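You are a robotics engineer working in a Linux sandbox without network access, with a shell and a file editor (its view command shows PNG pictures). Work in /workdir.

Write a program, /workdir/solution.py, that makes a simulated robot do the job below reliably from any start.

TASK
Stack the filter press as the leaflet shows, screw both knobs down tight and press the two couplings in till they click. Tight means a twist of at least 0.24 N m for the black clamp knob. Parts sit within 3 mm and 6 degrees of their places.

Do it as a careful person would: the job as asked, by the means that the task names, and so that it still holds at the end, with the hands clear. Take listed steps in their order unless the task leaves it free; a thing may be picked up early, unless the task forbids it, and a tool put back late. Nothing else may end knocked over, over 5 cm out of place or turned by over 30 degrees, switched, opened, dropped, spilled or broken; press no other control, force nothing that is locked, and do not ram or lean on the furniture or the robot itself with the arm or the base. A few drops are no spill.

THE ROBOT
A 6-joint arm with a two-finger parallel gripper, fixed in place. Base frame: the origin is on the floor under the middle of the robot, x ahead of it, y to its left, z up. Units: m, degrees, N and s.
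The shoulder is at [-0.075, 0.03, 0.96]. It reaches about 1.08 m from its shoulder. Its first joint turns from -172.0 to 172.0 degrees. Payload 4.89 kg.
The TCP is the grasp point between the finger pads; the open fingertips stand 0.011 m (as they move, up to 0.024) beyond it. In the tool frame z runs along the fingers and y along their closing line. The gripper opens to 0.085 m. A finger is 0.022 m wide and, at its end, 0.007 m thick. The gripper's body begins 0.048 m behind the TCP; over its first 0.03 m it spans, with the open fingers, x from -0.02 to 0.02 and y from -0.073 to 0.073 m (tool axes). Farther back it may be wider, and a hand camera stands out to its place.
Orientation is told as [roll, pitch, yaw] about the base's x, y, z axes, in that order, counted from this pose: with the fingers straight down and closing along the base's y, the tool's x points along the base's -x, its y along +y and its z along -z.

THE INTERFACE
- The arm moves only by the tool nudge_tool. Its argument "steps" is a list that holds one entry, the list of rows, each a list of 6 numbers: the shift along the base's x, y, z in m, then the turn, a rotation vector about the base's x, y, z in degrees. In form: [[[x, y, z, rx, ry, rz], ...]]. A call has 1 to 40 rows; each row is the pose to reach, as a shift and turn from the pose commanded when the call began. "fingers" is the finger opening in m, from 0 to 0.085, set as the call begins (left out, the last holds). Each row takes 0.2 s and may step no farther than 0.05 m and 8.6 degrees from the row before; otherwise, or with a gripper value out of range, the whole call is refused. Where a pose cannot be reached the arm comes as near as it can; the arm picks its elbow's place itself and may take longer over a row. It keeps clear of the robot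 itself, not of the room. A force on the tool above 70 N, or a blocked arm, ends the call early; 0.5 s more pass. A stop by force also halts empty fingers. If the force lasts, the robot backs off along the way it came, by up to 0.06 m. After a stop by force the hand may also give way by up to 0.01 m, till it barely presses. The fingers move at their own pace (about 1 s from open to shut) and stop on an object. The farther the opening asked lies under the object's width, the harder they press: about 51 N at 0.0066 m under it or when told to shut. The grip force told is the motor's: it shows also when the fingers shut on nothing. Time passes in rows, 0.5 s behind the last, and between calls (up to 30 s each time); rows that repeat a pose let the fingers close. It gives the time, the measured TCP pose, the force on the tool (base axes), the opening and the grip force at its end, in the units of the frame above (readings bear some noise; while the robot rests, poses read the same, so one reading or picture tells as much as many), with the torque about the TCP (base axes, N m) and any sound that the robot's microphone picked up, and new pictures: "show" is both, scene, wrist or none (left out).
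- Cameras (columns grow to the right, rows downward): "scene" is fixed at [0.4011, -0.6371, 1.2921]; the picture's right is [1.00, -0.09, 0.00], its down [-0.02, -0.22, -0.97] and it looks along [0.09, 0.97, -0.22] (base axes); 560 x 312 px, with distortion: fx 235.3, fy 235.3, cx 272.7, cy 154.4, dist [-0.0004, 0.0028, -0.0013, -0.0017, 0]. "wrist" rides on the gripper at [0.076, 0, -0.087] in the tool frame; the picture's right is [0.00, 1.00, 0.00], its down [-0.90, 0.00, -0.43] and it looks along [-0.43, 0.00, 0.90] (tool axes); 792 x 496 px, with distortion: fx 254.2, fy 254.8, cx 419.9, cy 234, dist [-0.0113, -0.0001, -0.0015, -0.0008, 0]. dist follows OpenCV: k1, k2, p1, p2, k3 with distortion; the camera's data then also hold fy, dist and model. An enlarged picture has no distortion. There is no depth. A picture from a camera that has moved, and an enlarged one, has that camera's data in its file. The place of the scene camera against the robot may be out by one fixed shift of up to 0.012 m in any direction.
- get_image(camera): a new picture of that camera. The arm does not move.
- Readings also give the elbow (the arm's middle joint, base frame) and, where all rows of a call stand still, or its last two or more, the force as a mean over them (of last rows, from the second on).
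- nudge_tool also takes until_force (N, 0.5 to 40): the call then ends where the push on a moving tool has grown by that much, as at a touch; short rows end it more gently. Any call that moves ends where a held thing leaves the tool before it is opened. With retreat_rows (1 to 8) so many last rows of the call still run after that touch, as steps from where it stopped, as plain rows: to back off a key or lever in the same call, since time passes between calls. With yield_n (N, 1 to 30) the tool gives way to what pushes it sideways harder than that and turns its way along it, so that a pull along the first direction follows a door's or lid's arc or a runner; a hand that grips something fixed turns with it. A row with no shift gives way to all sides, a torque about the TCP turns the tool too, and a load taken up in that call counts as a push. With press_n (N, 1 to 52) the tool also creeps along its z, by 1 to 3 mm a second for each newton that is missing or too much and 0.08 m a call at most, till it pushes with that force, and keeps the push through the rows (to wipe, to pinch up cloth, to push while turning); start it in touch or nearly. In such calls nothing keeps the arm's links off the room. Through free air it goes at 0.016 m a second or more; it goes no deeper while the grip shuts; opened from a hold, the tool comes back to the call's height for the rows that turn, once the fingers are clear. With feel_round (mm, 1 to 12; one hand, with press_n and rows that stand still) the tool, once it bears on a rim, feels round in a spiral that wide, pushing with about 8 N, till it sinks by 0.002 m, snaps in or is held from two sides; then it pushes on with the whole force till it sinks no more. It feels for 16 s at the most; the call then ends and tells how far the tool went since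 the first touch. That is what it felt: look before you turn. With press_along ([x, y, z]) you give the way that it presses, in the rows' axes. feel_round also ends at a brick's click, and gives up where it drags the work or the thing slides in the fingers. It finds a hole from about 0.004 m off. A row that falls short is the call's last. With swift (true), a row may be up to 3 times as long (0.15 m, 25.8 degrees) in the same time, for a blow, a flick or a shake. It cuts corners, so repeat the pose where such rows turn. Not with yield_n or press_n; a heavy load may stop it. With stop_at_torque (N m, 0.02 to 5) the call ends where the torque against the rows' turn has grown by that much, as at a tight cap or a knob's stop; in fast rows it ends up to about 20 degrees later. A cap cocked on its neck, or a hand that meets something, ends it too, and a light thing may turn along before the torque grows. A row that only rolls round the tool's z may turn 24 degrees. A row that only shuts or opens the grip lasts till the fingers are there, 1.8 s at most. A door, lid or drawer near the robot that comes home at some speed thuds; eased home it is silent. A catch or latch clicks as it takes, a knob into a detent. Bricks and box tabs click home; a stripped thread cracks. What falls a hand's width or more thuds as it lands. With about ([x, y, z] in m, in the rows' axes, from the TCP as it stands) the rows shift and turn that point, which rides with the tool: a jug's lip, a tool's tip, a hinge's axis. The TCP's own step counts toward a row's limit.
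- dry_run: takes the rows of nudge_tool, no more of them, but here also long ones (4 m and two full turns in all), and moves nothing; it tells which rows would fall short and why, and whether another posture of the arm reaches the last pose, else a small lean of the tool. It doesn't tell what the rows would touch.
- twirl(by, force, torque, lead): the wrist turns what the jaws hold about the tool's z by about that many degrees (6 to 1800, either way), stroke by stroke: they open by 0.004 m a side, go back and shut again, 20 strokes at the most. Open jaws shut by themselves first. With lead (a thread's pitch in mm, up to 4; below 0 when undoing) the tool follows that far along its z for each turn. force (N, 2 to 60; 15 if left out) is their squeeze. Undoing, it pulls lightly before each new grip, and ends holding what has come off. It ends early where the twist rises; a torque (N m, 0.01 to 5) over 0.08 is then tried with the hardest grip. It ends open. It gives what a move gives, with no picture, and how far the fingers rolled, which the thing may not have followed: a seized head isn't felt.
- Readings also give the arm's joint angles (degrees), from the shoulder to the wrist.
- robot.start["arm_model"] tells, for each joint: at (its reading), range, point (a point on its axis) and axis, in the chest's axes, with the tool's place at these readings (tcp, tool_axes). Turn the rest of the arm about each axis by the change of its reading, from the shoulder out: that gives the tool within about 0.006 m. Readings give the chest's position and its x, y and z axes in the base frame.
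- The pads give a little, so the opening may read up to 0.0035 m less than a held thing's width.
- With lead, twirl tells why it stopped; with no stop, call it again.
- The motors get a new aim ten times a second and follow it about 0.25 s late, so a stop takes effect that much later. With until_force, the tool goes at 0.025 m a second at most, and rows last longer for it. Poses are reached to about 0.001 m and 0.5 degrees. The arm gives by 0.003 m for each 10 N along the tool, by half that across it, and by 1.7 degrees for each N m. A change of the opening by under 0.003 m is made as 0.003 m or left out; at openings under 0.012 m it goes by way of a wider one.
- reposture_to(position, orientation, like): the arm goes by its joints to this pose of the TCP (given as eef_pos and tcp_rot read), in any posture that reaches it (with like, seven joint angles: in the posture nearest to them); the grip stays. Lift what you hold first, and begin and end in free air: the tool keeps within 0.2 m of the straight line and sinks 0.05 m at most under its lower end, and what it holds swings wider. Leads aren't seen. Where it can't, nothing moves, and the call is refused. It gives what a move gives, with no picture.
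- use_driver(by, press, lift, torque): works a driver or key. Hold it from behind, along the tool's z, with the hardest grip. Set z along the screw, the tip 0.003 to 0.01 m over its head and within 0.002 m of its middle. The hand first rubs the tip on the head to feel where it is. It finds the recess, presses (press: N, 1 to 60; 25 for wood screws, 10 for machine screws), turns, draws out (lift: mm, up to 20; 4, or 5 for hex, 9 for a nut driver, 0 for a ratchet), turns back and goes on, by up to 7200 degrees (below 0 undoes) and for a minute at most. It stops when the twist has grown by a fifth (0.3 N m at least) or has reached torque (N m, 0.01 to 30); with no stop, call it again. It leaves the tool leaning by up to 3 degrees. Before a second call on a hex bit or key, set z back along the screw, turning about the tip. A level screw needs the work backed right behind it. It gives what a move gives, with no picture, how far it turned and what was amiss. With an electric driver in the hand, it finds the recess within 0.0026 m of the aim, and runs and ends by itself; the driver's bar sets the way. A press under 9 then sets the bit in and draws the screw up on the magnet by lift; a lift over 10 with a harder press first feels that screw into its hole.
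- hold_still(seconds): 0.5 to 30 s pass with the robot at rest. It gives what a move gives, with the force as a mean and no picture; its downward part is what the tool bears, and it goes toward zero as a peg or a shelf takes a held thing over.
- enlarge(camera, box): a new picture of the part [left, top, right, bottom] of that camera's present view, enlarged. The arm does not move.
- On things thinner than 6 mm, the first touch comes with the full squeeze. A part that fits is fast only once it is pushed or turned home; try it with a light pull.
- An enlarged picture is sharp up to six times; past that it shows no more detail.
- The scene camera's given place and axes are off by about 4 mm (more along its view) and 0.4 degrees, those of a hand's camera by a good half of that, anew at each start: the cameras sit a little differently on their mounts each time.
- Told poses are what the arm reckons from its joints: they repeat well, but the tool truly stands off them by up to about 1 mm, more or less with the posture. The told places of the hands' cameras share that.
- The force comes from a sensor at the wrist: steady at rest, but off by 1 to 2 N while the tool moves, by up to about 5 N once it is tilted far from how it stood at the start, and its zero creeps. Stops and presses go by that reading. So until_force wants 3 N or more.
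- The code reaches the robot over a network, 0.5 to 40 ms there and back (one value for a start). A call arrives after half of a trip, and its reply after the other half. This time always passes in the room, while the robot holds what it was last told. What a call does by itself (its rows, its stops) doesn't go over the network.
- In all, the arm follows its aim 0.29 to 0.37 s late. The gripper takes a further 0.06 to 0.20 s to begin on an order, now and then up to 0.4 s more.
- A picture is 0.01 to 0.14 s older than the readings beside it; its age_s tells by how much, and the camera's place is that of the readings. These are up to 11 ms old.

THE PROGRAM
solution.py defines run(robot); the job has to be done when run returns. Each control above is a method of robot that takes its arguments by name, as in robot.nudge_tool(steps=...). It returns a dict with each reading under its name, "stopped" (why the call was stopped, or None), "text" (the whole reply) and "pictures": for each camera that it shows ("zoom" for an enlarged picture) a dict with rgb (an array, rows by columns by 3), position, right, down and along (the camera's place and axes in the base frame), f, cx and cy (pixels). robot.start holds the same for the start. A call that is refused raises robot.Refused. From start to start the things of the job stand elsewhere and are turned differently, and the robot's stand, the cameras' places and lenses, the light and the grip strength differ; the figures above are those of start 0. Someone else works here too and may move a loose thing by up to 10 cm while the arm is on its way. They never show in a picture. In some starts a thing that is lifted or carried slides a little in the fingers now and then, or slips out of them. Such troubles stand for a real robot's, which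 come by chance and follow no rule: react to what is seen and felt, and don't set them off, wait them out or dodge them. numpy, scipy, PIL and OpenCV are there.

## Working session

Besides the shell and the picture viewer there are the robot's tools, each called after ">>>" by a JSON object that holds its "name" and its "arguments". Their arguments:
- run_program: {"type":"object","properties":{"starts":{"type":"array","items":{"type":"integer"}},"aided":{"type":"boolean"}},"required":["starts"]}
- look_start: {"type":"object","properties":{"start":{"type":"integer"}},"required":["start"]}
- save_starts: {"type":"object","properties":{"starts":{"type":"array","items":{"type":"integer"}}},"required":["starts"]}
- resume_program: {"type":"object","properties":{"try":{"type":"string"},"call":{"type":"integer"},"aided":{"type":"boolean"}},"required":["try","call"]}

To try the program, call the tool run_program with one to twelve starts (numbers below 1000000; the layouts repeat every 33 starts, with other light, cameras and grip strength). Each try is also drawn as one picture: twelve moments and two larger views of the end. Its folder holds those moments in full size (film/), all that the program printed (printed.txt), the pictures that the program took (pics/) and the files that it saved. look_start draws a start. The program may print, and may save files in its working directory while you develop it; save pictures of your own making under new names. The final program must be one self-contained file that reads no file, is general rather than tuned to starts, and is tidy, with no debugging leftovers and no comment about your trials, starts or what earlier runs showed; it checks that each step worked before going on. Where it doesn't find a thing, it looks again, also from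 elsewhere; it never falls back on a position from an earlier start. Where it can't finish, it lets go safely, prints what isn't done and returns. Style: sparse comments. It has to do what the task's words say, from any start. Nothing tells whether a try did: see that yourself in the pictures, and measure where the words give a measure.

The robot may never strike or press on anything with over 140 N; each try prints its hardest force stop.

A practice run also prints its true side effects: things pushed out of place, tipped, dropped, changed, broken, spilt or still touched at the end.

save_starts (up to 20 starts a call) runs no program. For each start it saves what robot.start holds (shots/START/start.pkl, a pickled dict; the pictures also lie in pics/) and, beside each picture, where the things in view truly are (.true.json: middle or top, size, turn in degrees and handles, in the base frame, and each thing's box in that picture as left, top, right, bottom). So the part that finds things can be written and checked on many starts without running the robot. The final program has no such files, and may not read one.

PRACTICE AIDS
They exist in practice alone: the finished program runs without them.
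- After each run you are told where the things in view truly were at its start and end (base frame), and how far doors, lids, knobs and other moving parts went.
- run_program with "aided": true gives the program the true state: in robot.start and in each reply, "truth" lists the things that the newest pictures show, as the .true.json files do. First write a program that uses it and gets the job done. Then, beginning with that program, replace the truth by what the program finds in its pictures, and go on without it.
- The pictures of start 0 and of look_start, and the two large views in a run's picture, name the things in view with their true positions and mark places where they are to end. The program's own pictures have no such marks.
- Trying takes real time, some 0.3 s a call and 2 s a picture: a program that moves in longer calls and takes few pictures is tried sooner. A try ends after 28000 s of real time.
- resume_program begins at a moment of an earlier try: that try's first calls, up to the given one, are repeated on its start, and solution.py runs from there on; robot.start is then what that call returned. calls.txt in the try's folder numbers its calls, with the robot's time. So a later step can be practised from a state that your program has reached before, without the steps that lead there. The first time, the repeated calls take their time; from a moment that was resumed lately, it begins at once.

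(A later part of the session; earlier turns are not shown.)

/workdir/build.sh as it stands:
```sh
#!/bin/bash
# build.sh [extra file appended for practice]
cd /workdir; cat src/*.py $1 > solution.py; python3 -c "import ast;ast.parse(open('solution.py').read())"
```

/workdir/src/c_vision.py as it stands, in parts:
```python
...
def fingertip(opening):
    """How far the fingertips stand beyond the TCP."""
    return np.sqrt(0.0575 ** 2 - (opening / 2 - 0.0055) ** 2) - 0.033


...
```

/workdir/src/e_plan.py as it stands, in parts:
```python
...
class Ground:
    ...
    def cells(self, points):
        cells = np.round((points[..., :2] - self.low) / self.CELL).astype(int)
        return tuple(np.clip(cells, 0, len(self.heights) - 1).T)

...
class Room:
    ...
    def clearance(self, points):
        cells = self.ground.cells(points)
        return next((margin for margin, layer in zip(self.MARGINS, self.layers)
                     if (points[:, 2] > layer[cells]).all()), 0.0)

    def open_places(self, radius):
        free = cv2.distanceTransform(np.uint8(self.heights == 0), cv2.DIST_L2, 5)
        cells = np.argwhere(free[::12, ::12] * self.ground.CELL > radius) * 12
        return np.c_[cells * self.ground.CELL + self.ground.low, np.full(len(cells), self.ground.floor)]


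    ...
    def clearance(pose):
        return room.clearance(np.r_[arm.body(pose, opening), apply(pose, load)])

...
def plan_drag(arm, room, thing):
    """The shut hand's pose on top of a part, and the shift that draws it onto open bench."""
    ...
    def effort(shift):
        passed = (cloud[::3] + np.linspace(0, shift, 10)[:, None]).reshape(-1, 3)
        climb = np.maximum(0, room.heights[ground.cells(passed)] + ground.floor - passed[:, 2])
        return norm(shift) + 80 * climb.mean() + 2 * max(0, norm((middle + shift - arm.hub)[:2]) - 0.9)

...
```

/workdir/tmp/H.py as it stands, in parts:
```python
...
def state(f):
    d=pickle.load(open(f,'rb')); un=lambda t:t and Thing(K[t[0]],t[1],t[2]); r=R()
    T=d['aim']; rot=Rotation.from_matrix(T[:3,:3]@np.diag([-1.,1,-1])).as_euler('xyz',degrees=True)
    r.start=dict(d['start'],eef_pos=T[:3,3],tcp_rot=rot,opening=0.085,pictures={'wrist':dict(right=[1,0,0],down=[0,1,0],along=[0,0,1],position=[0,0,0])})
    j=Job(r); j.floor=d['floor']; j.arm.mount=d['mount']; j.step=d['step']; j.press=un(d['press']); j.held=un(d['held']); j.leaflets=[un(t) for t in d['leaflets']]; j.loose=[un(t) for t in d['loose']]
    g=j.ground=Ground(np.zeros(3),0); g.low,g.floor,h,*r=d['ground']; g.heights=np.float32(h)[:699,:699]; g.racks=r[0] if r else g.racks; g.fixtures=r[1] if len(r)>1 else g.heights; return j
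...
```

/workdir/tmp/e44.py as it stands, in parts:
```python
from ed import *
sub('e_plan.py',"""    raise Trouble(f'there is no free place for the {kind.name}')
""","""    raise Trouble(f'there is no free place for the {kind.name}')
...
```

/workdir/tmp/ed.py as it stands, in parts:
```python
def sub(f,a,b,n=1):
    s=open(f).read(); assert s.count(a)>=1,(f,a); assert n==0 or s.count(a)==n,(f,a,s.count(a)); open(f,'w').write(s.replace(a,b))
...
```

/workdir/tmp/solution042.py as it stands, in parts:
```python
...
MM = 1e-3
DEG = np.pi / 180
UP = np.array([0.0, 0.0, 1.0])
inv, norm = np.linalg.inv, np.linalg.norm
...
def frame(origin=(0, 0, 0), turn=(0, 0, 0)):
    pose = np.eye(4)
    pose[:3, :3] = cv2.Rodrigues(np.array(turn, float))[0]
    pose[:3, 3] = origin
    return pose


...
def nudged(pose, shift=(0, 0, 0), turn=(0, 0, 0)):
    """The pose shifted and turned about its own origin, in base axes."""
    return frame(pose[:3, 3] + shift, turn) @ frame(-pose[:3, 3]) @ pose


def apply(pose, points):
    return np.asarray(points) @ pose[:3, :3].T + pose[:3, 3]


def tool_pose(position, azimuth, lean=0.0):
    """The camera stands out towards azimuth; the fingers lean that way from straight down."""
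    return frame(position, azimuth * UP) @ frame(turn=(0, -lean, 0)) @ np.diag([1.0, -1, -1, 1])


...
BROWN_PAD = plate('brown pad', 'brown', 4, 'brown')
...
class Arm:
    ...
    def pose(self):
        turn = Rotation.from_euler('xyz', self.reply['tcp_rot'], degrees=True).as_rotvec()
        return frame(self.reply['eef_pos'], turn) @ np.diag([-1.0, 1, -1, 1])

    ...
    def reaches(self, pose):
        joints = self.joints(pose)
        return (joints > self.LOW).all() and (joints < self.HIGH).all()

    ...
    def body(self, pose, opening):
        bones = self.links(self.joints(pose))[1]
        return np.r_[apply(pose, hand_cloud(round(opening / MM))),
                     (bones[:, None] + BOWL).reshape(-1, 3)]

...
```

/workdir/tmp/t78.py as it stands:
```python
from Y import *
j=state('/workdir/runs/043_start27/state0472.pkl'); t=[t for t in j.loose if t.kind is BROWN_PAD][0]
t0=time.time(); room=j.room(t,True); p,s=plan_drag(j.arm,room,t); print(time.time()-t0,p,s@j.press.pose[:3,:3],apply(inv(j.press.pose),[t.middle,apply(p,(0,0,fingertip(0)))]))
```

```bash
cd /workdir && sed -n 1,330p src/f_job.py
```

```text
# ---------------------------------------------------------------- the job

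HOVER = 0.05
PLAY = 2.8 * MM
TIGHTENING = 0.42    # N m, with a reserve over the 0.24 asked for
PITCH = 1.25         # mm
# Turn and lean in degrees, shift to the side and distance in m.
CALIBRATION_VIEWS = [
    (0, 0, 0, 0.2), (0, 0, 0.26, 0.29), (0, 0, -0.26, 0.29), (90, 0, 0.2, 0.29), (90, 0, 0, 0.2),
    (45, 0, 0, 0.09), (135, 0, 0, 0.09), (135, 0, 0, 0.2), (90, -25, 0, 0.17), (0, -30, 0, 0.15),
    (0, 20, 0, 0.15), (-90, -25, 0, 0.17), (-135, 0, 0, 0.2), (-135, 0, 0, 0.09), (-45, 0, 0, 0.09)]


class Job:
    def __init__(self, robot):
        self.robot, self.arm = robot, Arm(robot)
        self.floor = 0.74    # a first guess at the bench's height; calibrate() measures it
        self.press = self.ground = None
        self.bounds = None   # the room between the walls, for looking round
        self.leaflets, self.loose, self.views = [], [], []
        self.failed = []     # the hand's poses in grasps that went wrong
        self.suspect = None  # the part of the latest such grasp
        self.held = None     # the part in the fingers, in tool axes
        self.placed = None   # the part that is on the press but not yet home
        self.head_shift = np.zeros(3)   # how the head plate has used its play on the rods
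        self.step = self.surveys = self.calibrations = 0

    # ------------------------------------------------------------ what is where

    def seat(self, step):
        shift = self.head_shift * (RECIPE[step] is RED)
        return Thing(RECIPE[step], nudged(self.press.pose @ seat_in_press(step), shift))

    def assembly(self, steps=None):
        return [self.press] + [self.seat(i) for i in range(self.step if steps is None else steps)]

    def known(self):
        return self.assembly() + self.leaflets + self.loose

    def room(self, without=None, wary=False):
        things = [thing for thing in self.known() + [self.placed] if thing and thing is not without]
        return Room(self.ground, things, wary)

    def outlook(self, azimuth, radius, height, lean):
        position = self.arm.hub * [1, 1, 0] + radius * heading(azimuth) + (self.floor + height) * UP
        return tool_pose(position, azimuth + np.pi, lean)

    def look(self):
        view = self.arm.look()
        view.load = [self.held.carried(view.tool)] if self.held else []
        return view

    def can_look_from(self, pose):
        return self.arm.reaches(pose) and self.bounds.clearance(self.arm.body(pose, WIDE_OPEN)) >= 14 * MM

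    def look_from(self, pose):
        if self.bounds:
            self.travel(pose, self.bounds)
        else:
            self.arm.follow([pose])
        if not self.held and self.arm.opening < 0.08:
            self.arm.fingers(WIDE_OPEN)
        return self.look()

    def spot_press(self, views, centre, half):
        def fitted(pose):
            pose = nudged(pose, (self.floor - pose[2, 3]) * UP)
            stack = [Thing(RECIPE[i], pose @ seat_in_press(i)) for i in range(self.step)]
            return fit(Thing(PRESS, pose), views, FLAT, 10 * MM, stack)

        found = [fitted(self.press.pose)] if self.press else []
        if not found or found[0].quality < 0.6:
            bases = recognise(BASE, 3, views, centre, half, self.floor, lifts=(0,))
            found += [fitted(base.pose) for base in bases]
        found = [press for press in found if press.quality > PRESS.match]
        self.press = max(found, key=QUALITY, default=self.press)
        return bool(found)

    def find_press(self):
        for azimuth, lean in np.array([(10, -8), (-10, 0), (25, 0), (-35, -8), (40, -8)]) * DEG:
            view = self.look_from(self.outlook(azimuth, 0.5, 0.53, lean))
            if self.spot_press([view], self.arm.hub + 0.75 * heading(azimuth), 0.65):
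                return view
        raise Trouble('the press is not in sight')

    def views_round(self, plate):
        towards = bearing(self.arm.hub - plate.middle)
        poses = [tool_pose(plate.middle, towards + turn * DEG, lean * DEG) @ frame((-0.025, side, -distance))
                 for turn, lean, side, distance in CALIBRATION_VIEWS]
        return [pose for pose in poses if self.can_look_from(pose)]

    def calibrate(self):
        """Looks at one plate from all round to learn how the camera sits and how high the bench is."""
        arm, self.bounds = self.arm, None
        views = [self.find_press()]
        views.append(self.look_from(self.outlook(bearing(self.press.middle - arm.hub), 0.52, 0.5, 0)))
        self.spot_press(views[1:], self.press.middle, 0.25)
        self.bounds = Room(Ground(self.press.middle, self.floor).fence(views, arm.hub), self.assembly())
        plates = [plate for kind in (BLUE, YELLOW)
                  for plate in recognise(kind, 3, views[1:], self.press.middle, 0.5, self.floor, lifts=(0,))]
        if not plates:
            raise Trouble('no plate is in sight')
        spot = apply(self.press.pose, (-0.15, 0, 0))
        plates.sort(key=lambda plate: 20 * norm(plate.middle - spot) - len(self.views_round(plate)))
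        plate, views, mount = plates[self.calibrations % len(plates)], [], arm.mount.copy()
        self.calibrations += 1
        for pose in self.views_round(plate):
            views.append(arm.zoom(self.look_from(pose), plate.cloud))
            views[-1].remount(mount)
            plate = fit(plate, views, LEVEL, 10 * MM, mount=mount if len(views) > 1 else None)
        if plate.quality < 0.85 or len(views) < 9:
            raise Trouble('the views of the plate do not agree')
        arm.mount, self.floor = mount, plate.pose[2, 3]
        self.ground = Ground(self.press.middle, self.floor)

    def survey(self):
        """Finds all that is left on the bench; each survey looks from somewhat other places."""
        azimuth = bearing(self.press.middle - self.arm.hub) + (0, 9, -9)[self.surveys % 3] * DEG
        height = (0.36, 0.32)[self.surveys % 2]
        self.surveys += 1
        poses = [self.outlook(azimuth + turn * DEG, radius, height, lean * DEG)
                 for turn, radius, lean in ((-24, 0.52, 8), (0, 0.52, 8), (27, 0.52, 8),
                                            (25, 0.76, -8), (0, 0.76, -8), (-22, 0.76, -8))]
        views = [self.look_from(pose) for pose in poses if self.can_look_from(pose)]
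        if not self.spot_press(views, self.press.middle, 0.25):
            self.find_press()
            raise Trouble('the press is not where it was')
        assembly, behind = self.assembly(), apply(self.press.pose, (0.2, 0, 0))
        self.leaflets = recognise(LEAFLET, 1, views, behind, 0.3, self.floor, assembly, lifts=(0,))
        standing, left = assembly + self.leaflets, RECIPE[self.step + bool(self.held):]
        self.loose = [thing.settled(self.floor) for kind in dict.fromkeys(left) for thing in
                      recognise(kind, left.count(kind), views, self.press.middle, 0.55, self.floor, standing)
                      if thing.quality > kind.match + 0.05]
        self.views = views
        self.ground.carve(views, self.known(), self.arm.hub)

    def missing(self):
        left = RECIPE[self.step:]
        return [kind for kind in dict.fromkeys(left)
                if left.count(kind) > sum(thing.kind is kind for thing in self.loose)]

    def inspect(self, guess, known):
        """Looks at a rough match again, enlarged and from up to three places; the part, or None."""
        views = [view for view in self.views if view.sees(guess.cloud, known).mean() > 0.5]
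        views.sort(key=lambda view: norm(view.eye - guess.middle))
        around = np.r_[guess.cloud - 8 * MM, guess.cloud + 8 * MM]
        zooms = [self.arm.zoom(self.look_from(view.tool), around) for view in views[:3]]
        seen = tumble(guess, zooms, self.floor, known, 0.08) if zooms else None
        if not seen:
            return None
        square = fit(seen.settled(self.floor, 2 * MM), zooms, FLAT, 2 * MM, known)
        return square if square.quality > seen.quality - 0.08 else seen

    def check_doubtful(self):
        """Inspects parts that match poorly or have just been missed; returns those that lie otherwise."""
        strays, suspect, self.suspect = [], self.suspect, None
        for thing in list(self.loose):
            missed = suspect and suspect.kind is thing.kind and norm(suspect.middle - thing.middle) < 0.03
            if missed or thing.quality < thing.kind.match + (0.17 if thing.kind is SLEEVE else 0.1):
                self.loose.remove(thing)
                seen = self.inspect(thing, self.known())
                if seen:
                    self.loose.append(seen)
                    if not seen.same_as(thing, 4 * MM):
                        strays.append(seen)
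        return strays

    def find_missing(self):
        """Searches the survey's pictures for parts that have fallen awkwardly."""
        strays = []
        for kind in self.missing():
            known = self.known()
            guesses = rummage(kind, self.views, self.press.middle, self.floor, known)
            found = list(islice(filter(None, (self.inspect(guess, known) for guess in guesses)), 1))
            strays += found
            self.loose += found
        return strays

    def measure(self, thing, view, slack, blockers, reach=3 * MM):
        """Fits a thing in an enlarged picture; None if it is not about where it was thought to be."""
        zoom = self.arm.zoom(view, thing.cloud)
        thing = fit(thing, [zoom], slack, reach, blockers)
        if thing.quality > thing.kind.match and coloured_right(thing, [view], blockers, shaded=True):
            return thing
        return None

    def measure_press(self, view):
        stack = self.assembly(self.step + bool(self.placed))[1:]
        press = self.measure(self.press, view, FLAT, stack, 5 * MM)
        if not press:
            raise Trouble('the press is not where it was')
        self.press = press

    def measure_held(self, strict=True):
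        kind, view = self.held.kind, self.look()
        zoom = self.arm.zoom(view, view.load[0].cloud).in_tool_axes()
        slack = HELD * [kind is not SLEEVE, 1, 1, 1, 0.1 if kind.form == 'coupling' else 1, 1]
        fits = [fit(self.held, [zoom], slack, reach) for reach in (2 * MM, 7 * MM)]
        if max(map(QUALITY, fits)) < 0.57:
            slides = product(np.array([-0.8, 0, 0.8]) * slack[0], [0], np.array([0, 4, 8]) * MM)
            fits += [fit(self.held.carried(frame(slide)), [zoom], slack, 2.5 * MM) for slide in slides]
        held = max(fits, key=QUALITY)
        if held.quality > (0.45 if kind is SLEEVE else 0.5):
            self.held = held
        elif strict:
            raise Trouble(f'the {kind.name} is not in the fingers as it should be')
        return view

    # ------------------------------------------------------------ taking and putting down

    def travel(self, goal, room=None):
        load = self.held.cloud if self.held else np.zeros((0, 3))
        self.arm.follow(plan_route(self.arm, room or self.room(), self.arm.aim, goal, self.arm.opening, load))

    def carry(self, goal):
        """Carries the held part low over the bench to a free place near goal, then up and over."""
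        arm, room = self.arm, self.room()
        places = room.open_places(0.07)
        ways = 2 * norm(places - goal[:3, 3], axis=1) + norm(places - arm.aim[:3, 3], axis=1)
        for place in places[np.argsort(ways)[:30]]:
            low = nudged(goal, place + 0.04 * UP - self.held.carried(goal).pose[:3, 3])
            if arm.reaches(low) and room.clearance(arm.body(low, arm.opening)) >= 14 * MM:
                self.travel(low)
                break
        self.travel(goal)

    def lower(self, goal, force=6):
        """Goes down to goal, feeling its way; tells by how much a touch stopped it short."""
        touched = self.arm.steer(goal, 5 * MM, until_force=force)
        return self.arm.pose[2, 3] - goal[2, 3] if touched else 0.0

    def bear_down(self, unloaded, force, done):
        """Builds up a downward push in small steps, giving way sideways, unless done() ends it."""
        for _ in range(40):
            push = self.arm.force - unloaded
            if done() or push[2] > force - 2 and norm(push[:2]) < 1.5:
                return
            step = np.r_[0.15 * push[:2], np.clip(0.3 * (push[2] - force), -1.5, 1.5)]
            self.arm.line(nudged(self.arm.aim, step * MM))

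    def misses(self, thing):
        return sum(norm((pose[:3, 3] - thing.middle)[:2]) < 0.04 for pose in self.failed)

    def grasp_for(self, thing):
        """Near an askew or missed part, the grasp keeps clear of all that has ever stood there if it can."""
        def plan(wary):
            return plan_grasp(self.arm, self.room(thing, wary), thing, failed=self.failed)

        return (self.misses(thing) or thing.askew > DEG) and plan(wary=True) or plan(wary=False)

    def choose(self, kind):
        things = [thing for thing in self.loose if thing.kind is kind]
        if not things:
            raise Trouble(f'no {kind.name} is in sight')
        return min(things, key=lambda thing: getattr(self.grasp_for(thing), 'cost', np.inf))

    def approach(self, thing, pose):
        """Goes to hover over pose and measures the part anew from there."""
        self.failed.append(pose)
        self.suspect = thing
        self.travel(nudged(pose, HOVER * UP))
        slack = FLAT if thing.kind.form != 'plate' else FREE if thing.askew > DEG else LEVEL
        seen = self.measure(thing, self.look(), slack, self.assembly(), 5 * MM)
        if not seen:
            raise Trouble(f'the {thing.kind.name} is not where it was')
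        return seen

    def drag_clear(self, thing):
        """Draws a part onto open bench under the shut fingers; stops if it jams."""
        arm = self.arm
        pose, shift = plan_drag(arm, self.room(thing, wary=True), thing)
        arm.fingers(0)
        pose = nudged(pose, self.approach(thing, pose).middle - thing.middle)
        arm.steer(nudged(pose, 0.015 * UP))
        unloaded, strokes = arm.force, int(norm(shift) / 0.015) + 1
        if self.lower(nudged(pose, -0.025 * UP), force=3):
            for _ in range(strokes):
                arm.line(nudged(arm.aim, shift / strokes), 2.5 * MM, press_n=4, press_along=[0, 0, -1])
                if norm((arm.force - unloaded)[:2]) > 10:
                    break
        arm.rise(HOVER)

    def grip(self, kind, grasp, pose):
        arm = self.arm
        # A thin pad that lies on something is only caught with the fingertips on that surface.
        skim = 9 * MM * (kind in PADS and grasp.height > -2 * MM)
        opening = grasp.width + 8 * MM if skim and not grasp.aside else grasp.opening
        arm.steer(nudged(pose, 0.035 * grasp.up), fingers=opening)
        arm.steer(nudged(pose, 0.03 * grasp.up))
        short = self.lower(nudged(pose, -skim * grasp.up))
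        if short > skim + (7 * MM if kind in PADS and not skim else 3 * MM):
            raise Trouble(f'something is in the way of the {kind.name}')
        if skim:
            arm.steer(nudged(arm.pose, (fingertip(grasp.width) - fingertip(opening)) * grasp.up))
        elif short:
            arm.rise(1 * MM)
        arm.fingers(grasp.width - (3 * MM if kind in PADS else 5 * MM))
        if abs(arm.opening - grasp.width) > 4.5 * MM or arm.reply['grasp_force'] < 5:
            raise Trouble(f'the fingers missed the {kind.name}')

    def pick_up(self, thing):
        """Takes a loose part; tells whether it can go into the press as it is now held."""
        arm, kind, grasp = self.arm, thing.kind, self.grasp_for(thing)
        if not grasp or self.misses(thing) % 3 == 2:
            self.drag_clear(thing)
            raise Trouble(f'the {kind.name} could not be taken where it lay')
        arm.fingers(min(grasp.width + 30 * MM, WIDE_OPEN))
        seen = self.approach(thing, grasp.pose)
        self.grip(kind, grasp, seen.pose @ inv(thing.pose) @ grasp.pose)
        self.loose.remove(thing)
        self.held = seen.carried(frame((0, grasp.aside, 0)) @ inv(arm.pose)).gripped()
        by_the_rods = norm((seen.middle - self.press.middle)[:2]) < 0.1 and seen.middle[2] > self.floor + 0.03
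        over_the_rods = self.floor + (ROD_TOP + 10) * MM - seen.cloud[:, 2].min()
        arm.rise(max(HOVER, over_the_rods * by_the_rods), 10 * MM)
        self.measure_held()
        self.failed.pop()
        self.suspect = None
        return grasp.direct

    def release(self):
        self.arm.fingers(min(self.arm.opening + 14 * MM, WIDE_OPEN))
        self.held = None

    def put_down(self):
        """Sets the held part on a free place from which it can be taken well."""
        arm, kind = self.arm, self.held.kind
        pose, part = plan_rest(arm, self.room(), self.held, arm.aim)
        planned = self.held
        self.travel(nudged(pose, 0.03 * UP))
        self.measure_held(strict=False)
```

```bash
cd /workdir && sed -n 330,600p src/f_job.py
```

```text
        self.measure_held(strict=False)
        slid = self.held.carried(pose).middle - planned.carried(pose).middle
        short = self.lower(nudged(pose, -1 * MM * UP - slid), force=4)
        self.release()
        arm.rise(HOVER)
        self.loose.append(part)
        if short > 5 * MM:
            raise Trouble(f'the {kind.name} may not lie flat')

    def fenced_in(self, thing):
        """Tells whether the stack would make a part that is still easy to take hard to take."""
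        if norm(thing.middle - self.press.middle) > 0.2:
            return False
        later = Room(self.ground, self.assembly(RECIPE.index(thing.kind)) + self.leaflets)
        now, then = self.grasp_for(thing), plan_grasp(self.arm, later, thing)
        return now and (not then or then.cost > now.cost + 5)

    # ------------------------------------------------------------ fitting

    def over_press(self, azimuth, shift=(0, 0, 0)):
        position = apply(self.press.pose, (ROD_TOP * MM + HOVER) * UP + shift)
        return tool_pose(position, azimuth) @ frame((-0.04, 0, 0))

    def aligned(self, seat, height):
        """The tool's pose that holds the part this high over its seat."""
        def turned(yaw):
            return nudged(seat.pose, height * UP, yaw * UP) @ inv(self.held.pose)

        if seat.kind.form == 'plate':
            return min(turned(0), turned(np.pi), key=lambda pose: abs(self.arm.joints(pose)[5] - 0.3))
        return turned(bearing(-self.press.pose[:, 0]) - bearing(turned(0)[:, 0]))

    def find_seat(self):
        """The next part's seat, measured anew."""
        view = self.look()
        self.measure_press(view)
        if RECIPE[self.step].form == 'coupling':
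            head = self.seat(RECIPE.index(HEAD))
            seen = self.measure(head, view, LEVEL, self.assembly()[len(STACK) + 1:])
            if seen:
                self.head_shift = np.clip(seen.middle - head.middle, -1 * MM, 1 * MM) * [1, 1, 0]
        return self.seat(self.step)

    def thread_on(self, seat, mouth):
        """Leads the held plate or sleeve down as far as the hand has room; tells whether it is on."""
        arm, end = self.arm, 2 * MM
        room, hand = Room(self.ground, self.assembly()), hand_cloud(round(arm.opening / MM))
        if seat.kind.form == 'plate':
            while room.clearance(apply(self.aligned(seat, end - MM), hand)) < 2 * MM:
                end += MM
        short = self.lower(self.aligned(seat, end))
        for _ in range(3):
            if 5 * MM < short < mouth - end - 8 * MM:
                short = self.lower(nudged(arm.pose, -short * UP), force=9)
        return mouth - end - short > 8 * MM

    def depth(self, seat, mouth):
        return mouth + seat.pose[2, 3] - self.held.carried(self.arm.pose).pose[2, 3]

    def set_on_thread(self, seat, mouth):
        """Seats the held knob on its rod's tip, free of side load; tells whether it is there."""
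        unloaded = self.arm.force
        self.lower(self.aligned(seat, mouth - 7 * MM))
        self.bear_down(unloaded, 4.5, lambda: self.depth(seat, mouth) > 8 * MM)
        return 1.5 * MM < self.depth(seat, mouth) < 8 * MM

    def plug_in(self, seat, mouth, feel):
        """Pushes the held coupling in till it stands firmly; tells whether it does."""
        arm = self.arm
        arm.fingers(seat.kind.width - 8 * MM)
        unloaded = arm.force
        self.lower(self.aligned(seat, mouth - 6 * MM), force=4)
        if self.depth(seat, mouth) < -3 * MM:
            return False
        if feel:
            arm.send([arm.aim] * 2, press_n=9, press_along=[0, 0, -1], feel_round=3)
        self.bear_down(unloaded, 25, lambda: self.depth(seat, mouth) > 5.2 * MM)
        arm.line(arm.pose)
        self.measure_held(strict=False)
        return self.depth(seat, mouth) > 3.2 * MM and self.held.carried(arm.pose).tilt < 6 * DEG

    def insert(self):
        """Brings the held part onto its rods or into its socket."""
        arm, kind, seat = self.arm, self.held.kind, self.seat(self.step)
        plugs = kind.form == 'coupling'
        mouth = STEM * MM if plugs else self.floor + ROD_TOP * MM - seat.pose[2, 3]
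        azimuth = bearing(self.aligned(seat, 0)[:, 0])
        lookout = self.over_press(azimuth, (-0.07 * (kind.form == 'plate' or kind is GREEN), 0, 0))
        enter = self.set_on_thread if kind is KNOB else self.thread_on
        for attempt in range(6):
            if attempt:
                self.travel(lookout)
                seat = self.find_seat()
            (self.travel if attempt else self.carry)(self.aligned(seat, mouth + 20 * MM))
            press = fit(self.press, [self.measure_held()], FLAT, 5 * MM, self.assembly()[1:])
            if attempt or plugs or press.quality > 0.5 and press.same_as(self.press, 1.5 * MM):
                for gap in (8 * MM, 4 * MM):
                    arm.steer(self.aligned(seat, mouth + gap), 5 * MM)
                if self.plug_in(seat, mouth, feel=attempt > 1) if plugs else enter(seat, mouth):
                    self.placed = self.held.carried(arm.pose)
                    return
                arm.rise(15 * MM, 5 * MM)
        raise Trouble(f'the {kind.name} does not go into its place')

    def tighten(self):
        """Turns the knob between the fingers until it takes the tightening twist."""
        self.held = None
        for _ in range(5):
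            self.arm.reply = self.robot.twirl(by=1080, force=15, torque=TIGHTENING, lead=PITCH)
            self.arm.aim = self.arm.pose
            if 'rose to the torque asked for' in self.arm.reply['text']:
                return
            if self.arm.opening < KNOB.width / 2:
                break
        raise Trouble('the knob does not get tight')

    def retighten(self, knob):
        grasp = plan_grasp(self.arm, Room(self.ground, self.assembly(len(STACK)) + self.leaflets), knob, True)
        if not grasp:
            raise Trouble('the knob is out of reach')
        self.travel(nudged(grasp.pose, 0.03 * UP))
        self.arm.steer(nudged(grasp.pose, 0.025 * UP), fingers=grasp.opening)
        if self.lower(grasp.pose) > 3 * MM:
            raise Trouble('something is in the way of the knob')
        self.tighten()
        self.arm.rise(0.03)

    def click_in(self, seat):
        """Presses a coupling with the shut fingers; tells how far it then stands out, if it is there."""
        arm = self.arm
        top = apply(seat.pose, (seat.kind.height + fingertip(0)) * UP)
        home = tool_pose(top, bearing(-self.press.pose[:, 0 if seat.kind is GREEN else 1]))
        self.travel(nudged(home, HOVER * UP))
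        arm.fingers(0)
        arm.steer(nudged(home, 16 * MM * UP))
        unloaded, height = arm.force, None
        if self.lower(nudged(home, -8 * MM * UP)):
            try:
                self.bear_down(unloaded, 62, lambda: arm.clicked or arm.pose[2, 3] < top[2] + 0.5 * MM)
            except Trouble:
                if not arm.clicked:
                    raise
            height = arm.pose[2, 3] - top[2]
        arm.line(nudged(home, HOVER * UP), 10 * MM)
        return height

    def sight(self, seat):
        """The part as it is seen over its seat, or None."""
        view, kind = self.look(), seat.kind
        zoom = self.arm.zoom(view, np.r_[seat.cloud, seat.cloud + 10 * MM * UP])
        guesses = [Thing(kind, nudged(seat.pose, lift * MM * UP, turn * DEG * UP))
                   for lift, turn in (product((0, 4, 8), (0, 10, 20)) if kind is KNOB else [(0, 0)])]
        seen = max((fit(guess, [zoom], LEVEL, 3 * MM, self.assembly()) for guess in guesses), key=QUALITY)
        if (seen.quality > kind.match and norm((seen.middle - seat.middle)[:2]) < PLAY
                and coloured_right(seen, [view], self.assembly(), shaded=True)):
            return seen
        return None

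    def finish(self, tight=False):
        """Sees the part on the press home; tells whether there is one."""
        kind = RECIPE[self.step]
        azimuth = bearing(self.arm.aim[:, 0] if kind.form == 'plate' else -self.press.pose[:, 0])
        for _ in range(3):
            self.travel(self.over_press(azimuth))
            self.arm.fingers(WIDE_OPEN)
            self.placed, seat = None, self.find_seat()
            if kind.form == 'coupling':
                self.placed = seat.carried(frame(STEM * MM * UP))
                height = self.click_in(seat)
            else:
                self.placed = self.sight(seat)
                height = self.placed and (self.placed.middle - seat.middle)[2]
            play = 1.8 * MM if kind.form == 'coupling' else PLAY
            if height is None or height < play and (tight or kind is not KNOB):
                self.step, self.placed = self.step + (height is not None), None
                return height is not None
            if kind is KNOB:
                self.retighten(self.placed)
                tight = True
        raise Trouble(f'the {kind.name} does not come home')

    def fetch(self, kind):
        thing = self.choose(kind)
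        for _ in range(4):
            if self.pick_up(thing):
                return
            self.put_down()
            thing = self.loose[-1]
        raise Trouble(f'the {kind.name} cannot be taken well')

    def fit_next(self):
        arm, kind = self.arm, RECIPE[self.step]
        self.fetch(kind)
        self.insert()
        if kind is KNOB:
            self.tighten()
        else:
            self.release()
        if kind.form == 'coupling':
            arm.line(arm.aim @ frame((0, 0, -0.04)), 10 * MM)
        else:
            arm.line(lifted(arm, arm.aim, self.floor + ROD_TOP * MM + HOVER)[0])
        if not self.finish(tight=True):
            raise Trouble(f'the {kind.name} is not in its place')
        if kind is KNOB and RECIPE[self.step] is not KNOB:
            self.retighten(self.seat(self.step - 2))

    # ------------------------------------------------------------ the whole

    def back_off(self):
        """Opens fingers that hold nothing, and goes straight up."""
        arm = self.arm
        arm.send([arm.aim] * 4)
        if arm.reply['grasp_force'] < 5 or arm.opening < 3 * MM:
            self.held = None
        if not self.held:
            arm.fingers(min(arm.opening + 10 * MM, WIDE_OPEN))
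        arm.line(lifted(arm, arm.aim, self.floor + ROD_TOP * MM + HOVER)[0], 15 * MM)

    def take_stock(self):
        self.back_off()
        if not self.ground:
            self.calibrate()
        self.survey()
        if self.held:
            self.put_down()
        strays = self.check_doubtful()
        if self.placed or RECIPE[self.step] in self.missing():
            self.finish()
        strays += self.find_missing()
        self.ground.carve(self.views, self.known(), self.arm.hub)
        fenced = [thing for thing in self.loose if thing not in strays and self.fenced_in(thing)]
        for thing in strays + fenced:
            self.pick_up(thing)
            self.put_down()

    def work(self):
        troubles = []
        while self.step < len(RECIPE) and troubles.count(self.step) < 10:
            try:
                self.take_stock()
                while self.step < len(RECIPE):
                    self.fit_next()
            except Exception as trouble:    # whatever went wrong, the next round looks afresh
                print('Trouble:', trouble)
                troubles.append(self.step)

    def withdraw(self):
        self.back_off()
        if self.held:
            self.put_down()
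        self.arm.follow(lifted(self.arm, self.arm.aim, self.floor + 0.36))


def run(robot):
    job = Job(robot)
    job.work()
    try:
        job.withdraw()
    except (Trouble, robot.Refused) as trouble:
        print('Trouble:', trouble)
    left = [kind.name for kind in RECIPE[job.step:]]
    print('Not fitted: ' + ', '.join(left) if left else 'The filter press is assembled.')
```

```bash
cd /workdir && cat src/d_arm.py; cat tmp/Y.py; cat rb.sh ib.sh
```

```text
# ---------------------------------------------------------------- the arm

WIDE_OPEN = 0.085


def box_skin(low, high, step):
    axes = [np.linspace(a, b, int(np.ceil(abs(b - a) / step)) + 1) for a, b in zip(low, high)]
    points = np.stack(np.meshgrid(*axes, indexing='ij'), -1).reshape(-1, 3)
    return points[((points == low) | (points == high)).any(1)]


@lru_cache(maxsize=None)
def hand_cloud(opening):
    """Points on the hand in tool axes; opening in whole mm."""
    side, tip = opening / 2, fingertip(opening * MM) / MM
    half = np.r_[box_skin((-11, side, tip - 7), (11, side + 7.5, tip), 4),
                 box_skin((-11, side, tip - 40), (11, side + 14, tip - 7), 5),
                 box_skin((-20, side, -60), (20, side + 33, tip - 40), 7),
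                 box_skin((-21, 0, -102), (21, 64 + opening / 7, -50), 7)]
    barrel = [spots(circle(41, corners=36), z) / MM for z in range(-210, -99, 10)]
    camera = box_skin((38, -18, -125), (103, 18, -78), 7)
    counterweight = box_skin((-57, -22, -122), (-28, 22, -81), 7)
    return np.vstack([half, half * [1, -1, 1], camera, counterweight, *barrel]) * MM


BOWL = np.vstack([spots(circle(50 * np.sin(a), corners=n), -50 * np.cos(a))
                  for a, n in ((0, 1), (0.45, 6), (0.9, 12), (1.45, 16))])


class Arm:
    LOW = np.array([-165, -11, 9, -60, 15, -172]) * DEG
    HIGH = np.array([165, 108, 154, 265, 165, 172]) * DEG

    def __init__(self, robot):
        model = robot.start['arm_model']
        point, axis = np.array(model['point']), np.array(model['axis'])
        self.robot, self.reply = robot, robot.start
        self.hub = np.array(robot.start['chest position']) + point[0]
        self.upper = norm(np.cross(point[3] - point[1], axis[1]))
        self.fore = norm(np.cross(point[4] - point[3], axis[1]))
        self.side = (point[5] - point[0]) @ axis[1]
        self.wrist = abs((point[6] - point[5]) @ axis[5])
        self.hand = (model['tcp'] - point[5]) @ axis[6]
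        self.aim = self.pose
        picture = robot.start['pictures']['wrist']
        axes = Rotation.from_matrix(np.c_[picture['right'], picture['down'], picture['along']])
        self.mount = inv(self.pose) @ frame(picture['position'], axes.as_rotvec())

    @property
    def pose(self):
        turn = Rotation.from_euler('xyz', self.reply['tcp_rot'], degrees=True).as_rotvec()
        return frame(self.reply['eef_pos'], turn) @ np.diag([-1.0, 1, -1, 1])

    @property
    def opening(self):
        return self.reply['opening']

    @property
    def force(self):
        return np.array(self.reply['ft_force'])

    @property
    def clicked(self):
        return any(line.startswith('heard') and ('snap' in line or 'click' in line)
                   for line in self.reply['text'].splitlines())

    def joints(self, pose):
        x, y, z, position = pose[:3].T
        w = position - self.hand * z - self.hub
        swing = bearing(w) - np.arcsin(min(1, self.side / norm(w[:2])))
        out, across = heading(swing), heading(swing + np.pi / 2)
        link = np.cross(z, across)
        link /= norm(link) + 1e-12
        v = w - self.wrist * link
        bend = ((v @ out) ** 2 + v[2] ** 2 - self.upper ** 2 - self.fore ** 2)
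        elbow = np.arccos(np.clip(bend / (2 * self.upper * self.fore), -1, 1))
        shoulder = np.arctan2(v @ out, v[2]) - np.arctan2(self.fore * np.sin(elbow),
                                                          self.upper + self.fore * np.cos(elbow))
        return np.array([swing, shoulder, elbow, shoulder + elbow + np.arctan2(link[2], link @ out),
                         np.arccos(z @ across), np.arctan2(link @ y, -link @ x)])

    def reaches(self, pose):
        joints = self.joints(pose)
        return (joints > self.LOW).all() and (joints < self.HIGH).all()

    def links(self, joints):
        """The tool's pose and points along the forearm and wrist."""
        out, across = heading(joints[0]), heading(joints[0] + np.pi / 2)
        pitches = np.cumsum([joints[1], joints[2], np.pi / 2 - joints[3]])
        upper, fore, link = (np.sin(a) * out + np.cos(a) * UP for a in pitches)
        z = np.cos(joints[4]) * across + np.sin(joints[4]) * np.cross(across, link)
        x = frame(turn=joints[5] * z)[:3, :3] @ -link
        first = self.hub + self.upper * upper + self.fore * fore
        second = first + self.side * across
        third = second + self.wrist * link
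        pose = np.eye(4)
        pose[:3] = np.c_[x, np.cross(z, x), z, third + self.hand * z]
        spans = [(first - 0.25 * fore, first, 14), (first - 0.02 * across, second, 9),
                 (second - 0.02 * link, third, 7), (third - 0.02 * z, third + 0.04 * z, 4)]
        return pose, np.vstack([np.linspace(*span) for span in spans])

    def body(self, pose, opening):
        bones = self.links(self.joints(pose))[1]
        return np.r_[apply(pose, hand_cloud(round(opening / MM))),
                     (bones[:, None] + BOWL).reshape(-1, 3)]

    def sweep(self, start, goal, step=0.04):
        """The poses passed when every joint turns evenly."""
        a, b = self.joints(start), self.joints(goal)
        count = int(norm(goal[:3, 3] - start[:3, 3]) / step + np.abs(b - a).max() / (12 * DEG)) + 1
        while True:
            poses = [self.links(q)[0] for q in np.linspace(a, b, count + 1)]
            worst = max(max(norm(q[:3, 3] - p[:3, 3]) / step, norm(turn_between(p, q)) / (7.5 * DEG))
                        for p, q in zip(poses, poses[1:]))
            if worst <= 1:
                return poses[1:]
            count = int(count * worst) + 1

    def send(self, poses, **options):
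        """Moves through the poses; tells whether a touch that was asked for ended the move."""
        poses = list(poses) + poses[-1:]
        while poses:
            turns = [turn_between(self.aim, pose) / DEG for pose in poses[:40]]
            count = next((i for i, turn in enumerate(turns) if norm(turn) > 160), len(turns))
            rows = [[*(pose[:3, 3] - self.aim[:3, 3]).tolist(), *turn.tolist()]
                    for pose, turn in zip(poses[:count], turns)]
            self.reply = self.robot.nudge_tool(steps=[rows], **options)
            self.aim, poses = poses[count - 1], poses[count:]
            stopped = self.reply['stopped']
            short = 'out of reach' in self.reply['text']
            if stopped or short or 'press_n' in options:
                self.aim = self.pose
            felt = stopped and 'feel_round' in options and 'left the tool' not in stopped
            if felt or stopped and 'as much as was asked' in stopped:
                return True
            if stopped or short:
                raise Trouble(stopped or 'a pose was out of reach')
        return False

    def follow(self, stations):
        poses = []
        for start, goal in zip([self.aim] + stations, stations):
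            if not np.allclose(start, goal):
                poses += self.sweep(start, goal) + [goal]
        self.send(poses or [self.aim])

    def line(self, goal, step=0.03, **options):
        shift, turn = goal[:3, 3] - self.aim[:3, 3], turn_between(self.aim, goal)
        count = int(max(norm(shift) / step, norm(turn) / (7.5 * DEG))) + 1
        parts = np.arange(1, count + 1) / count
        return self.send([nudged(self.aim, t * shift, t * turn) for t in parts], **options)

    def rise(self, height, step=0.03, **options):
        return self.line(nudged(self.aim, height * UP), step, **options)

    def steer(self, goal, step=0.03, **options):
        """Goes to goal, making up for how far the tool stands off its aim."""
        pose = self.pose
        aim = nudged(self.aim, goal[:3, 3] - pose[:3, 3], turn_between(pose, goal))
        return self.line(aim, step, **options)

    def fingers(self, opening):
        self.send([self.aim] * 3, fingers=float(opening))

    def look(self):
        picture = self.robot.get_image(camera='wrist')['pictures']['wrist']
        return View(picture, self.pose, self.opening, self.mount)

    def zoom(self, view, points):
        """An enlarged picture of these points, or the view itself if that gains little."""
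        pixels = np.clip(view.project(points), 0, view.size)
        scale = max(1 / 5.5, 1.15 * (np.ptp(pixels, axis=0) / view.size).max())
        if scale > 0.8:
            return view
        middle, size = (pixels.min(0) + pixels.max(0)) / 2, scale * view.size
        corner = np.clip(middle - size / 2, 0, view.size - size)
        box = np.round(np.r_[corner, corner + size]).astype(int).tolist()
        picture = self.robot.enlarge(camera='wrist', box=box)['pictures']['zoom']
        zoom = View(picture, self.pose, self.opening, self.mount)
        zoom.load, zoom.tone = view.load, view.tone
        return zoom


import sys,os,re,ast; sys.path.insert(0,'/workdir/tmp')
from H import *
def surveys(run):
    """all surveys of a run: call, step, unknown truths"""
    out=[]; L=open(f'/workdir/runs/{run}/log.txt').read().split('\n')
    for i,l in enumerate(L):
        m=re.match(r'#(\d+) t\d+ s(\d+) survey',l)
        if m:
            u=[]; k=i+1
            while L[k].strip().startswith('UNKNOWN'): u.append(ast.literal_eval(L[k].strip()[8:])); k+=1
            out.append((int(m[1]),int(m[2]),u))
    return out
def scene(run,call):
    st=sorted(glob.glob(f'/workdir/runs/{run}/state*.pkl')); before=[f for f in st if int(f[-8:-4])<call]
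    j=state(before[-1] if before else st[0]); j.placed=None
    names=sorted((f[:-4] for f in os.listdir(f'/workdir/runs/{run}/pics') if f.endswith('wrist.png')),key=lambda s:int(s.split('_')[0]))
    z=[json.load(open(f'/workdir/runs/{run}/pics/{n}.json'))['position'][2] for n in names]
    ends=[i for i in range(12,len(z)) if min(z[i-5:i+1])>1.13 and (i+1==len(z) or z[i+1]<1.13 or False)]
    groups=[]; i=12
    while i+6<=len(z):
        if min(z[i:i+6])>1.13 and np.ptp(z[i:i+6])<0.04: groups.append(names[i:i+6]); i+=6
        else: i+=1
    calls=[c for c,_,_ in surveys(run)]; assert len(calls)==len(groups),(len(calls),len(groups))
    names=groups[calls.index(call)]
    j.views=[pview(run,n,j.arm.mount) for n in names]; j.names=names; j.held=None
    return j
OFF=1
def crops(views,things,at,half=0.075,size=250):
    out=[]
    for v in views:
        c=v.project(at); r=half*v.focal[0]/norm(at-v.eye); s=size/(2*r)
        M=np.array([[s,0,size/2-s*c[0]],[0,s,size/2-s*c[1]]])
        im=cv2.warpAffine(v.image,M,(size,size),flags=cv2.INTER_CUBIC).clip(0,255).astype(np.uint8)
        for t in things:
            P=apply(t.pose,t.kind.solid.edges(apply(inv(t.pose),v.eye))[0]); P=P[v.sees(P)]
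            for u in v.project(P)*s+M[:,2]: cv2.circle(im,tuple(np.round(u*16).astype(int).tolist()),10,(255,0,255),-1,cv2.LINE_AA,4)
        out.append(im)
    return np.hstack(out)
def sheet(rows): cv2.imwrite('/workdir/tmp/m.png',np.vstack(rows)[...,::-1])
def picname(run,call):
    names=[f[:-4] for f in sorted(os.listdir(f'/workdir/runs/{run}/pics'),key=lambda s:int(s.split('_')[0])) if f.endswith('png') and 'scene' not in f]
    calls=[l.split() for l in open(f'/workdir/runs/{run}/calls.txt') if l[0].isdigit()]
    return names[sum(c[3] in('get_image','enlarge') for c in calls if int(c[0])<=call)]
def state_at(run,call):
    return state([f for f in sorted(glob.glob(f'/workdir/runs/{run}/state*.pkl')) if int(f[-8:-4])<=call][-1])
def marks(v,t,blockers=(),r=2):
    im=v.image.clip(0,255).astype(np.uint8).copy()
    P,T=t.kind.solid.edges(apply(inv(t.pose),v.eye)); P,T=apply(t.pose,P),T@t.pose[:3,:3].T; s=v.sees(P,blockers); P,T=P[s],T[s]
    o,_,n=v.edge_offsets(P,T,0.8*MM)
    for u,ok in zip(v.project(P),np.abs(o/n)<1.8): cv2.circle(im,tuple(np.round(u*16).astype(int).tolist()),16*r,(0,220,0) if ok else (255,0,255),-1,cv2.LINE_AA,4)
    return im
#!/bin/bash
# rb.sh run call [first=assemble]: build for resume_program
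cd /workdir; (cat tmp/dbg.py; printf "RESUME=('/workdir/runs/$1/state%04d.pkl',%s)\n" $((10#$2)) "${3:-onward}"; cat ${4:-/dev/null}) > tmp/xx.py; ./build.sh tmp/xx.py
#!/bin/bash
# ib.sh "{start:(from,p),None:default}" : practice build with injected drops
cd /workdir; (cat tmp/dbg.py tmp/inj.py; python3 -c "
import pickle
m=$1
print('MODES=',{(None if n is None else tuple(pickle.load(open(f'shots/{n}/start.pkl','rb'))['eef_pos'])):v for n,v in m.items()})") > tmp/xx.py; ./build.sh tmp/xx.py
```

```bash
cd /workdir && ./build.sh && export OMP_NUM_THREADS=1 && cat > tmp/t79.py <<'E'
from Y import *
j=state('/workdir/runs/043_start27/state0472.pkl'); t=[t for t in j.loose if t.kind is BROWN_PAD][0]
arm=j.arm
P=inv(j.press.pose)
print('step',j.step,'mid',apply(P,t.middle),'tilt',t.tilt/DEG,'radius',norm((t.middle-arm.hub)[:2]))
for wary in (True,False):
    room=j.room(t,wary); thing=t
    cloud, middle, ground = thing.cloud, thing.middle, room.ground
    top = cloud[cloud[:, 2] > cloud[:, 2].max() - 2 * MM].mean(0)
    spot = top + (middle - top) * [0.4, 0.4, 0]
    print('spot',apply(P,spot),'top',apply(P,top))
    shifts = (room.open_places(norm(cloud - middle, axis=1).max() + 0.01) - middle) * [1, 1, 0]
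    print(len(shifts),sorted(np.round(norm(shifts,axis=1),3))[:10])
    for lean in (-30,-15,0,15,30,45):
        print(lean,[ (round(room.clearance(arm.body(nudged(tool_pose(spot, turn * DEG, lean * DEG) @ frame((0, 0, -fingertip(0))),12*MM*UP),0))/MM) if arm.reaches(tool_pose(spot, turn * DEG, lean * DEG) @ frame((0, 0, -fingertip(0)))) else '-') for turn in range(0,360,30)])
h=room.heights
im=cv2.applyColorMap(np.uint8(np.clip(h/0.16,0,1)*255),cv2.COLORMAP_JET); im[h==0]=255
c=ground.cells(cloud); im[c]=(255,0,255)
c=ground.cells(middle); im=im[max(0,c[0]-170):c[0]+170,max(0,c[1]-170):c[1]+170]
cv2.imwrite('/workdir/tmp/m.png',cv2.resize(im[::-1,::-1],None,fx=2,fy=2,interpolation=cv2.INTER_NEAREST))
E
cd tmp && python3 t79.py
```

```text
step 7 mid [-0.102   0.0062  0.0173] tilt 31.280746568016195 radius 0.678381411513118
spot [-0.1157  0.0041  0.0336] top [-0.1249  0.0027  0.0336]
548 [np.float64(0.119), np.float64(0.142), np.float64(0.143), np.float64(0.145), np.float64(0.148), np.float64(0.152), np.float64(0.163), np.float64(0.166), np.float64(0.167), np.float64(0.169)]
-30 [0, '-', 0, 0, 0, 0, 0, 0, 0, 0, 0, 0]
-15 [0, '-', 0, 0, 0, 0, 0, 0, 0, 0, 0, 0]
0 [0, '-', 0, 0, 0, 0, 0, 0, 0, 0, 0, 0]
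15 [0, '-', 0, 0, 0, 0, 0, 0, 0, 0, 0, 0]
30 [0, '-', 0, 0, 0, 0, 0, 0, 0, 0, 0, 0]
45 [0, '-', 0, 0, 0, 0, 0, 0, 0, 0, 0, 0]
spot [-0.1157  0.0041  0.0336] top [-0.1249  0.0027  0.0336]
557 [np.float64(0.119), np.float64(0.142), np.float64(0.143), np.float64(0.145), np.float64(0.148), np.float64(0.152), np.float64(0.163), np.float64(0.166), np.float64(0.167), np.float64(0.169)]
-30 [8, '-', 0, 8, 14, 14, 14, 14, 14, 14, 14, 14]
-15 [14, '-', 0, 14, 14, 14, 14, 14, 14, 14, 14, 14]
0 [14, '-', 8, 14, 14, 14, 14, 14, 14, 14, 14, 14]
15 [14, '-', 14, 14, 14, 14, 14, 14, 14, 14, 14, 14]
30 [14, '-', 14, 14, 14, 14, 8, 0, 0, 8, 14, 14]
45 [14, '-', 14, 14, 14, 8, 0, 0, 0, 0, 14, 14]
```

View /workdir/tmp/m.png

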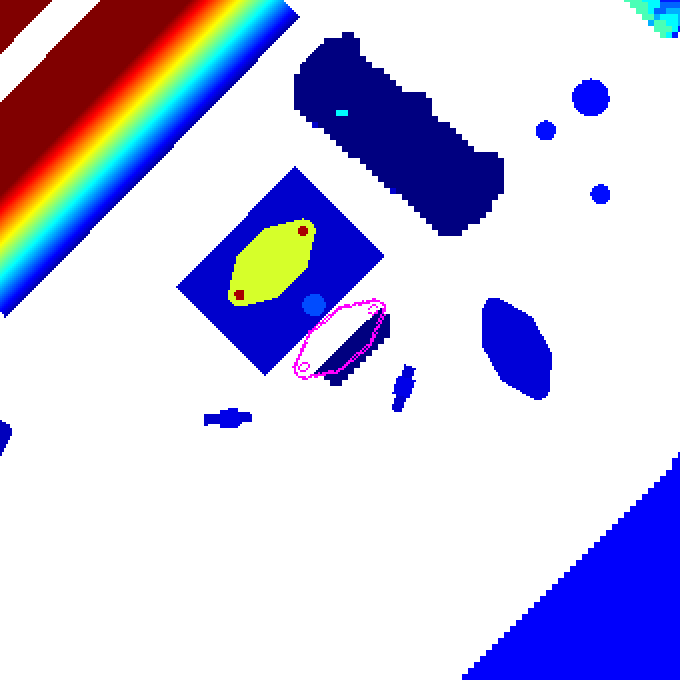

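```bash
cd /workdir/src && export OMP_NUM_THREADS=1 && cat > ../tmp/e1.py <<'E'
from ed import *
sub('e_plan.py','''    spot = top + (middle - top) * [0.4, 0.4, 0]

''','''    spot, heights = top + (middle - top) * [0.4, 0.4, 0], np.maximum(room.heights, ground.fixtures)

''')
sub('e_plan.py','room.heights[ground.cells(passed)]','heights[ground.cells(passed)]')
sub('f_job.py','plan_drag(arm, self.room(thing, wary=True), thing)','plan_drag(arm, self.room(thing), thing)')
E
PYTHONPATH=../tmp python3 ../tmp/e1.py; cd .. ; ./build.sh; cd tmp; sed -i 's/room=j.room(t,True)/room=j.room(t)/' t78.py; python3 t78.py; tail -30 dbg.py; cd ..; ./rb.sh 043_start27 472 stock
```

```text
0.06366300582885742 [[ 0.      1.      0.      0.5393]
 [ 1.     -0.      0.      0.4603]
 [ 0.      0.     -1.      0.7979]
 [ 0.      0.      0.      1.    ]] [0.0988 0.1965 0.    ] [[-0.102   0.0062  0.0173]
 [-0.1157  0.0041  0.0336]]
        except Exception as e: log('CRASH',traceback.format_exc()); raise
    setattr(Job,name,g)
hook('fit_next'); hook('take_stock')
RESUME=None
def resume(spy,f,first):
    d=pickle.load(open(f,'rb')); real=spy.start; spy.start=dict(real,**d['start'],pictures={'wrist':dict(right=[1,0,0],down=[0,1,0],along=[0,0,1],position=[0,0,0])})
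    j=Job(spy); spy.n=d['n']; j.floor=d['floor']; j.arm.mount=d['mount']; j.arm.aim=d['aim']; j.step=d['step']; j.press=unpack(d['press']); j.held=unpack(d['held'])
    j.leaflets=[unpack(t) for t in d['leaflets']]; j.loose=[unpack(t) for t in d['loose']]; g=j.ground=Ground(np.zeros(3),0); g.low,g.floor,h,*r=d['ground']; g.heights=np.float32(h)[:699,:699]; g.racks=r[0] if r else g.racks; g.fixtures=r[1] if len(r)>1 else g.heights; j.placed=unpack(d.get('placed'))
    w=Ground(np.zeros(3),j.floor); w.low=g.low; w.heights=np.float32(d['bounds']) if 'bounds' in d else w.heights+0.03; j.bounds=Room(w,[j.press])
    first(j)
def onward(j):
    f=j.take_stock
    def skip(): j.take_stock=f
    j.take_stock=skip; j.work(); j.withdraw()
def stock(j): j.work(); j.withdraw()
_run=run
def run(robot):
    spy=Spy(robot); t=time.time()
    try: resume(spy,*RESUME) if RESUME else _run(spy)
    except BaseException: log(traceback.format_exc()); print(traceback.format_exc()[-600:])
    log('end',spy.n,spy.t,time.time()-t)
_plan_drag=plan_drag
def plan_drag(arm,room,t):
    t0=time.process_time(); p,s=_plan_drag(arm,room,t); log(f'   DRAG {t.kind.name} askew {t.askew/DEG:.0f} at {t.middle*1e3} spot {(apply(p,(0,0,fingertip(0)))-t.middle)*1e3} shift {s*1e3} lean {np.degrees(np.arccos(-p[2,2])):.0f} cpu {time.process_time()-t0:.1f}'); return p,s
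_send=Arm.send
def send(arm,poses,**o):
    r=_send(arm,poses,**o)
    if o.get('press_n')==4: log(f'      drag p={arm.pose[:3,3]*1e3} F={arm.force}')
    return r
Arm.send=send
```

```bash
cd /workdir && ./build.sh && export OMP_NUM_THREADS=1 && cat > tmp/t79.py <<'E'
from Y import *
j=state('/workdir/runs/043_start27/state0472.pkl'); t=[t for t in j.loose if t.kind is BROWN_PAD][0]
arm=j.arm
P=inv(j.press.pose)
room=j.room(t); thing=t
cloud, middle, ground = thing.cloud, thing.middle, room.ground
shifts = (room.open_places(norm(cloud - middle, axis=1).max() + 0.01) - middle) * [1, 1, 0]
rows=[]
for shift in shifts:
    if 0.05<norm(shift)<0.25:
        passed = (cloud[::3] + np.linspace(0, shift, 10)[:, None]).reshape(-1, 3)
        c=[np.maximum(0, h[ground.cells(passed)] + ground.floor - passed[:, 2]).mean() for h in (room.heights,ground.fixtures)]
        rows.append((*(shift@j.press.pose[:3,:3])[:2],norm(shift),80*c[0],80*c[1]))
rows=np.array(rows); 
print(np.round(rows[np.argsort(np.arctan2(rows[:,1],rows[:,0]))][::3],3))
h=np.maximum(room.heights,ground.fixtures)
im=cv2.applyColorMap(np.uint8(np.clip(h/0.16,0,1)*255),cv2.COLORMAP_JET); im[h==0]=255
c=ground.cells(cloud); im[c]=(255,0,255)
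c=ground.cells(middle); im=im[max(0,c[0]-170):c[0]+170,max(0,c[1]-170):c[1]+170]
cv2.imwrite('/workdir/tmp/m.png',cv2.resize(im[::-1,::-1],None,fx=2,fy=2,interpolation=cv2.INTER_NEAREST))
E
cd tmp && python3 t79.py
```

```text
[[-0.241 -0.006  0.241  0.01   0.135]
 [-0.224 -0.023  0.226  0.01   0.148]
 [ 0.183  0.145  0.234  0.452  0.042]
 [ 0.15   0.179  0.234  0.088  0.042]
 [ 0.133  0.196  0.237  0.071  0.044]
 [ 0.099  0.197  0.22   0.058  0.046]
 [ 0.031  0.231  0.233  0.041  0.073]
 [-0.02   0.248  0.249  0.016  0.11 ]
 [-0.037  0.197  0.2    0.001  0.166]
 [-0.071  0.231  0.242  0.001  0.156]
 [-0.071  0.163  0.178  0.001  0.202]
 [-0.071  0.129  0.148  0.001  0.238]
 [-0.105  0.163  0.194  0.001  0.179]
 [-0.071  0.095  0.119  0.001  0.278]
 [-0.122  0.146  0.191  0.001  0.166]
 [-0.173  0.164  0.238  0.001  0.144]
 [-0.122  0.112  0.166  0.001  0.17 ]
 [-0.173  0.13   0.216  0.001  0.15 ]
 [-0.122  0.078  0.145  0.001  0.202]
 [-0.173  0.096  0.198  0.002  0.15 ]
 [-0.139  0.062  0.152  0.003  0.19 ]
 [-0.224  0.079  0.238  0.003  0.15 ]
 [-0.241  0.062  0.249  0.006  0.143]
 [-0.173  0.028  0.176  0.01   0.152]
 [-0.19   0.011  0.191  0.011  0.151]]
```

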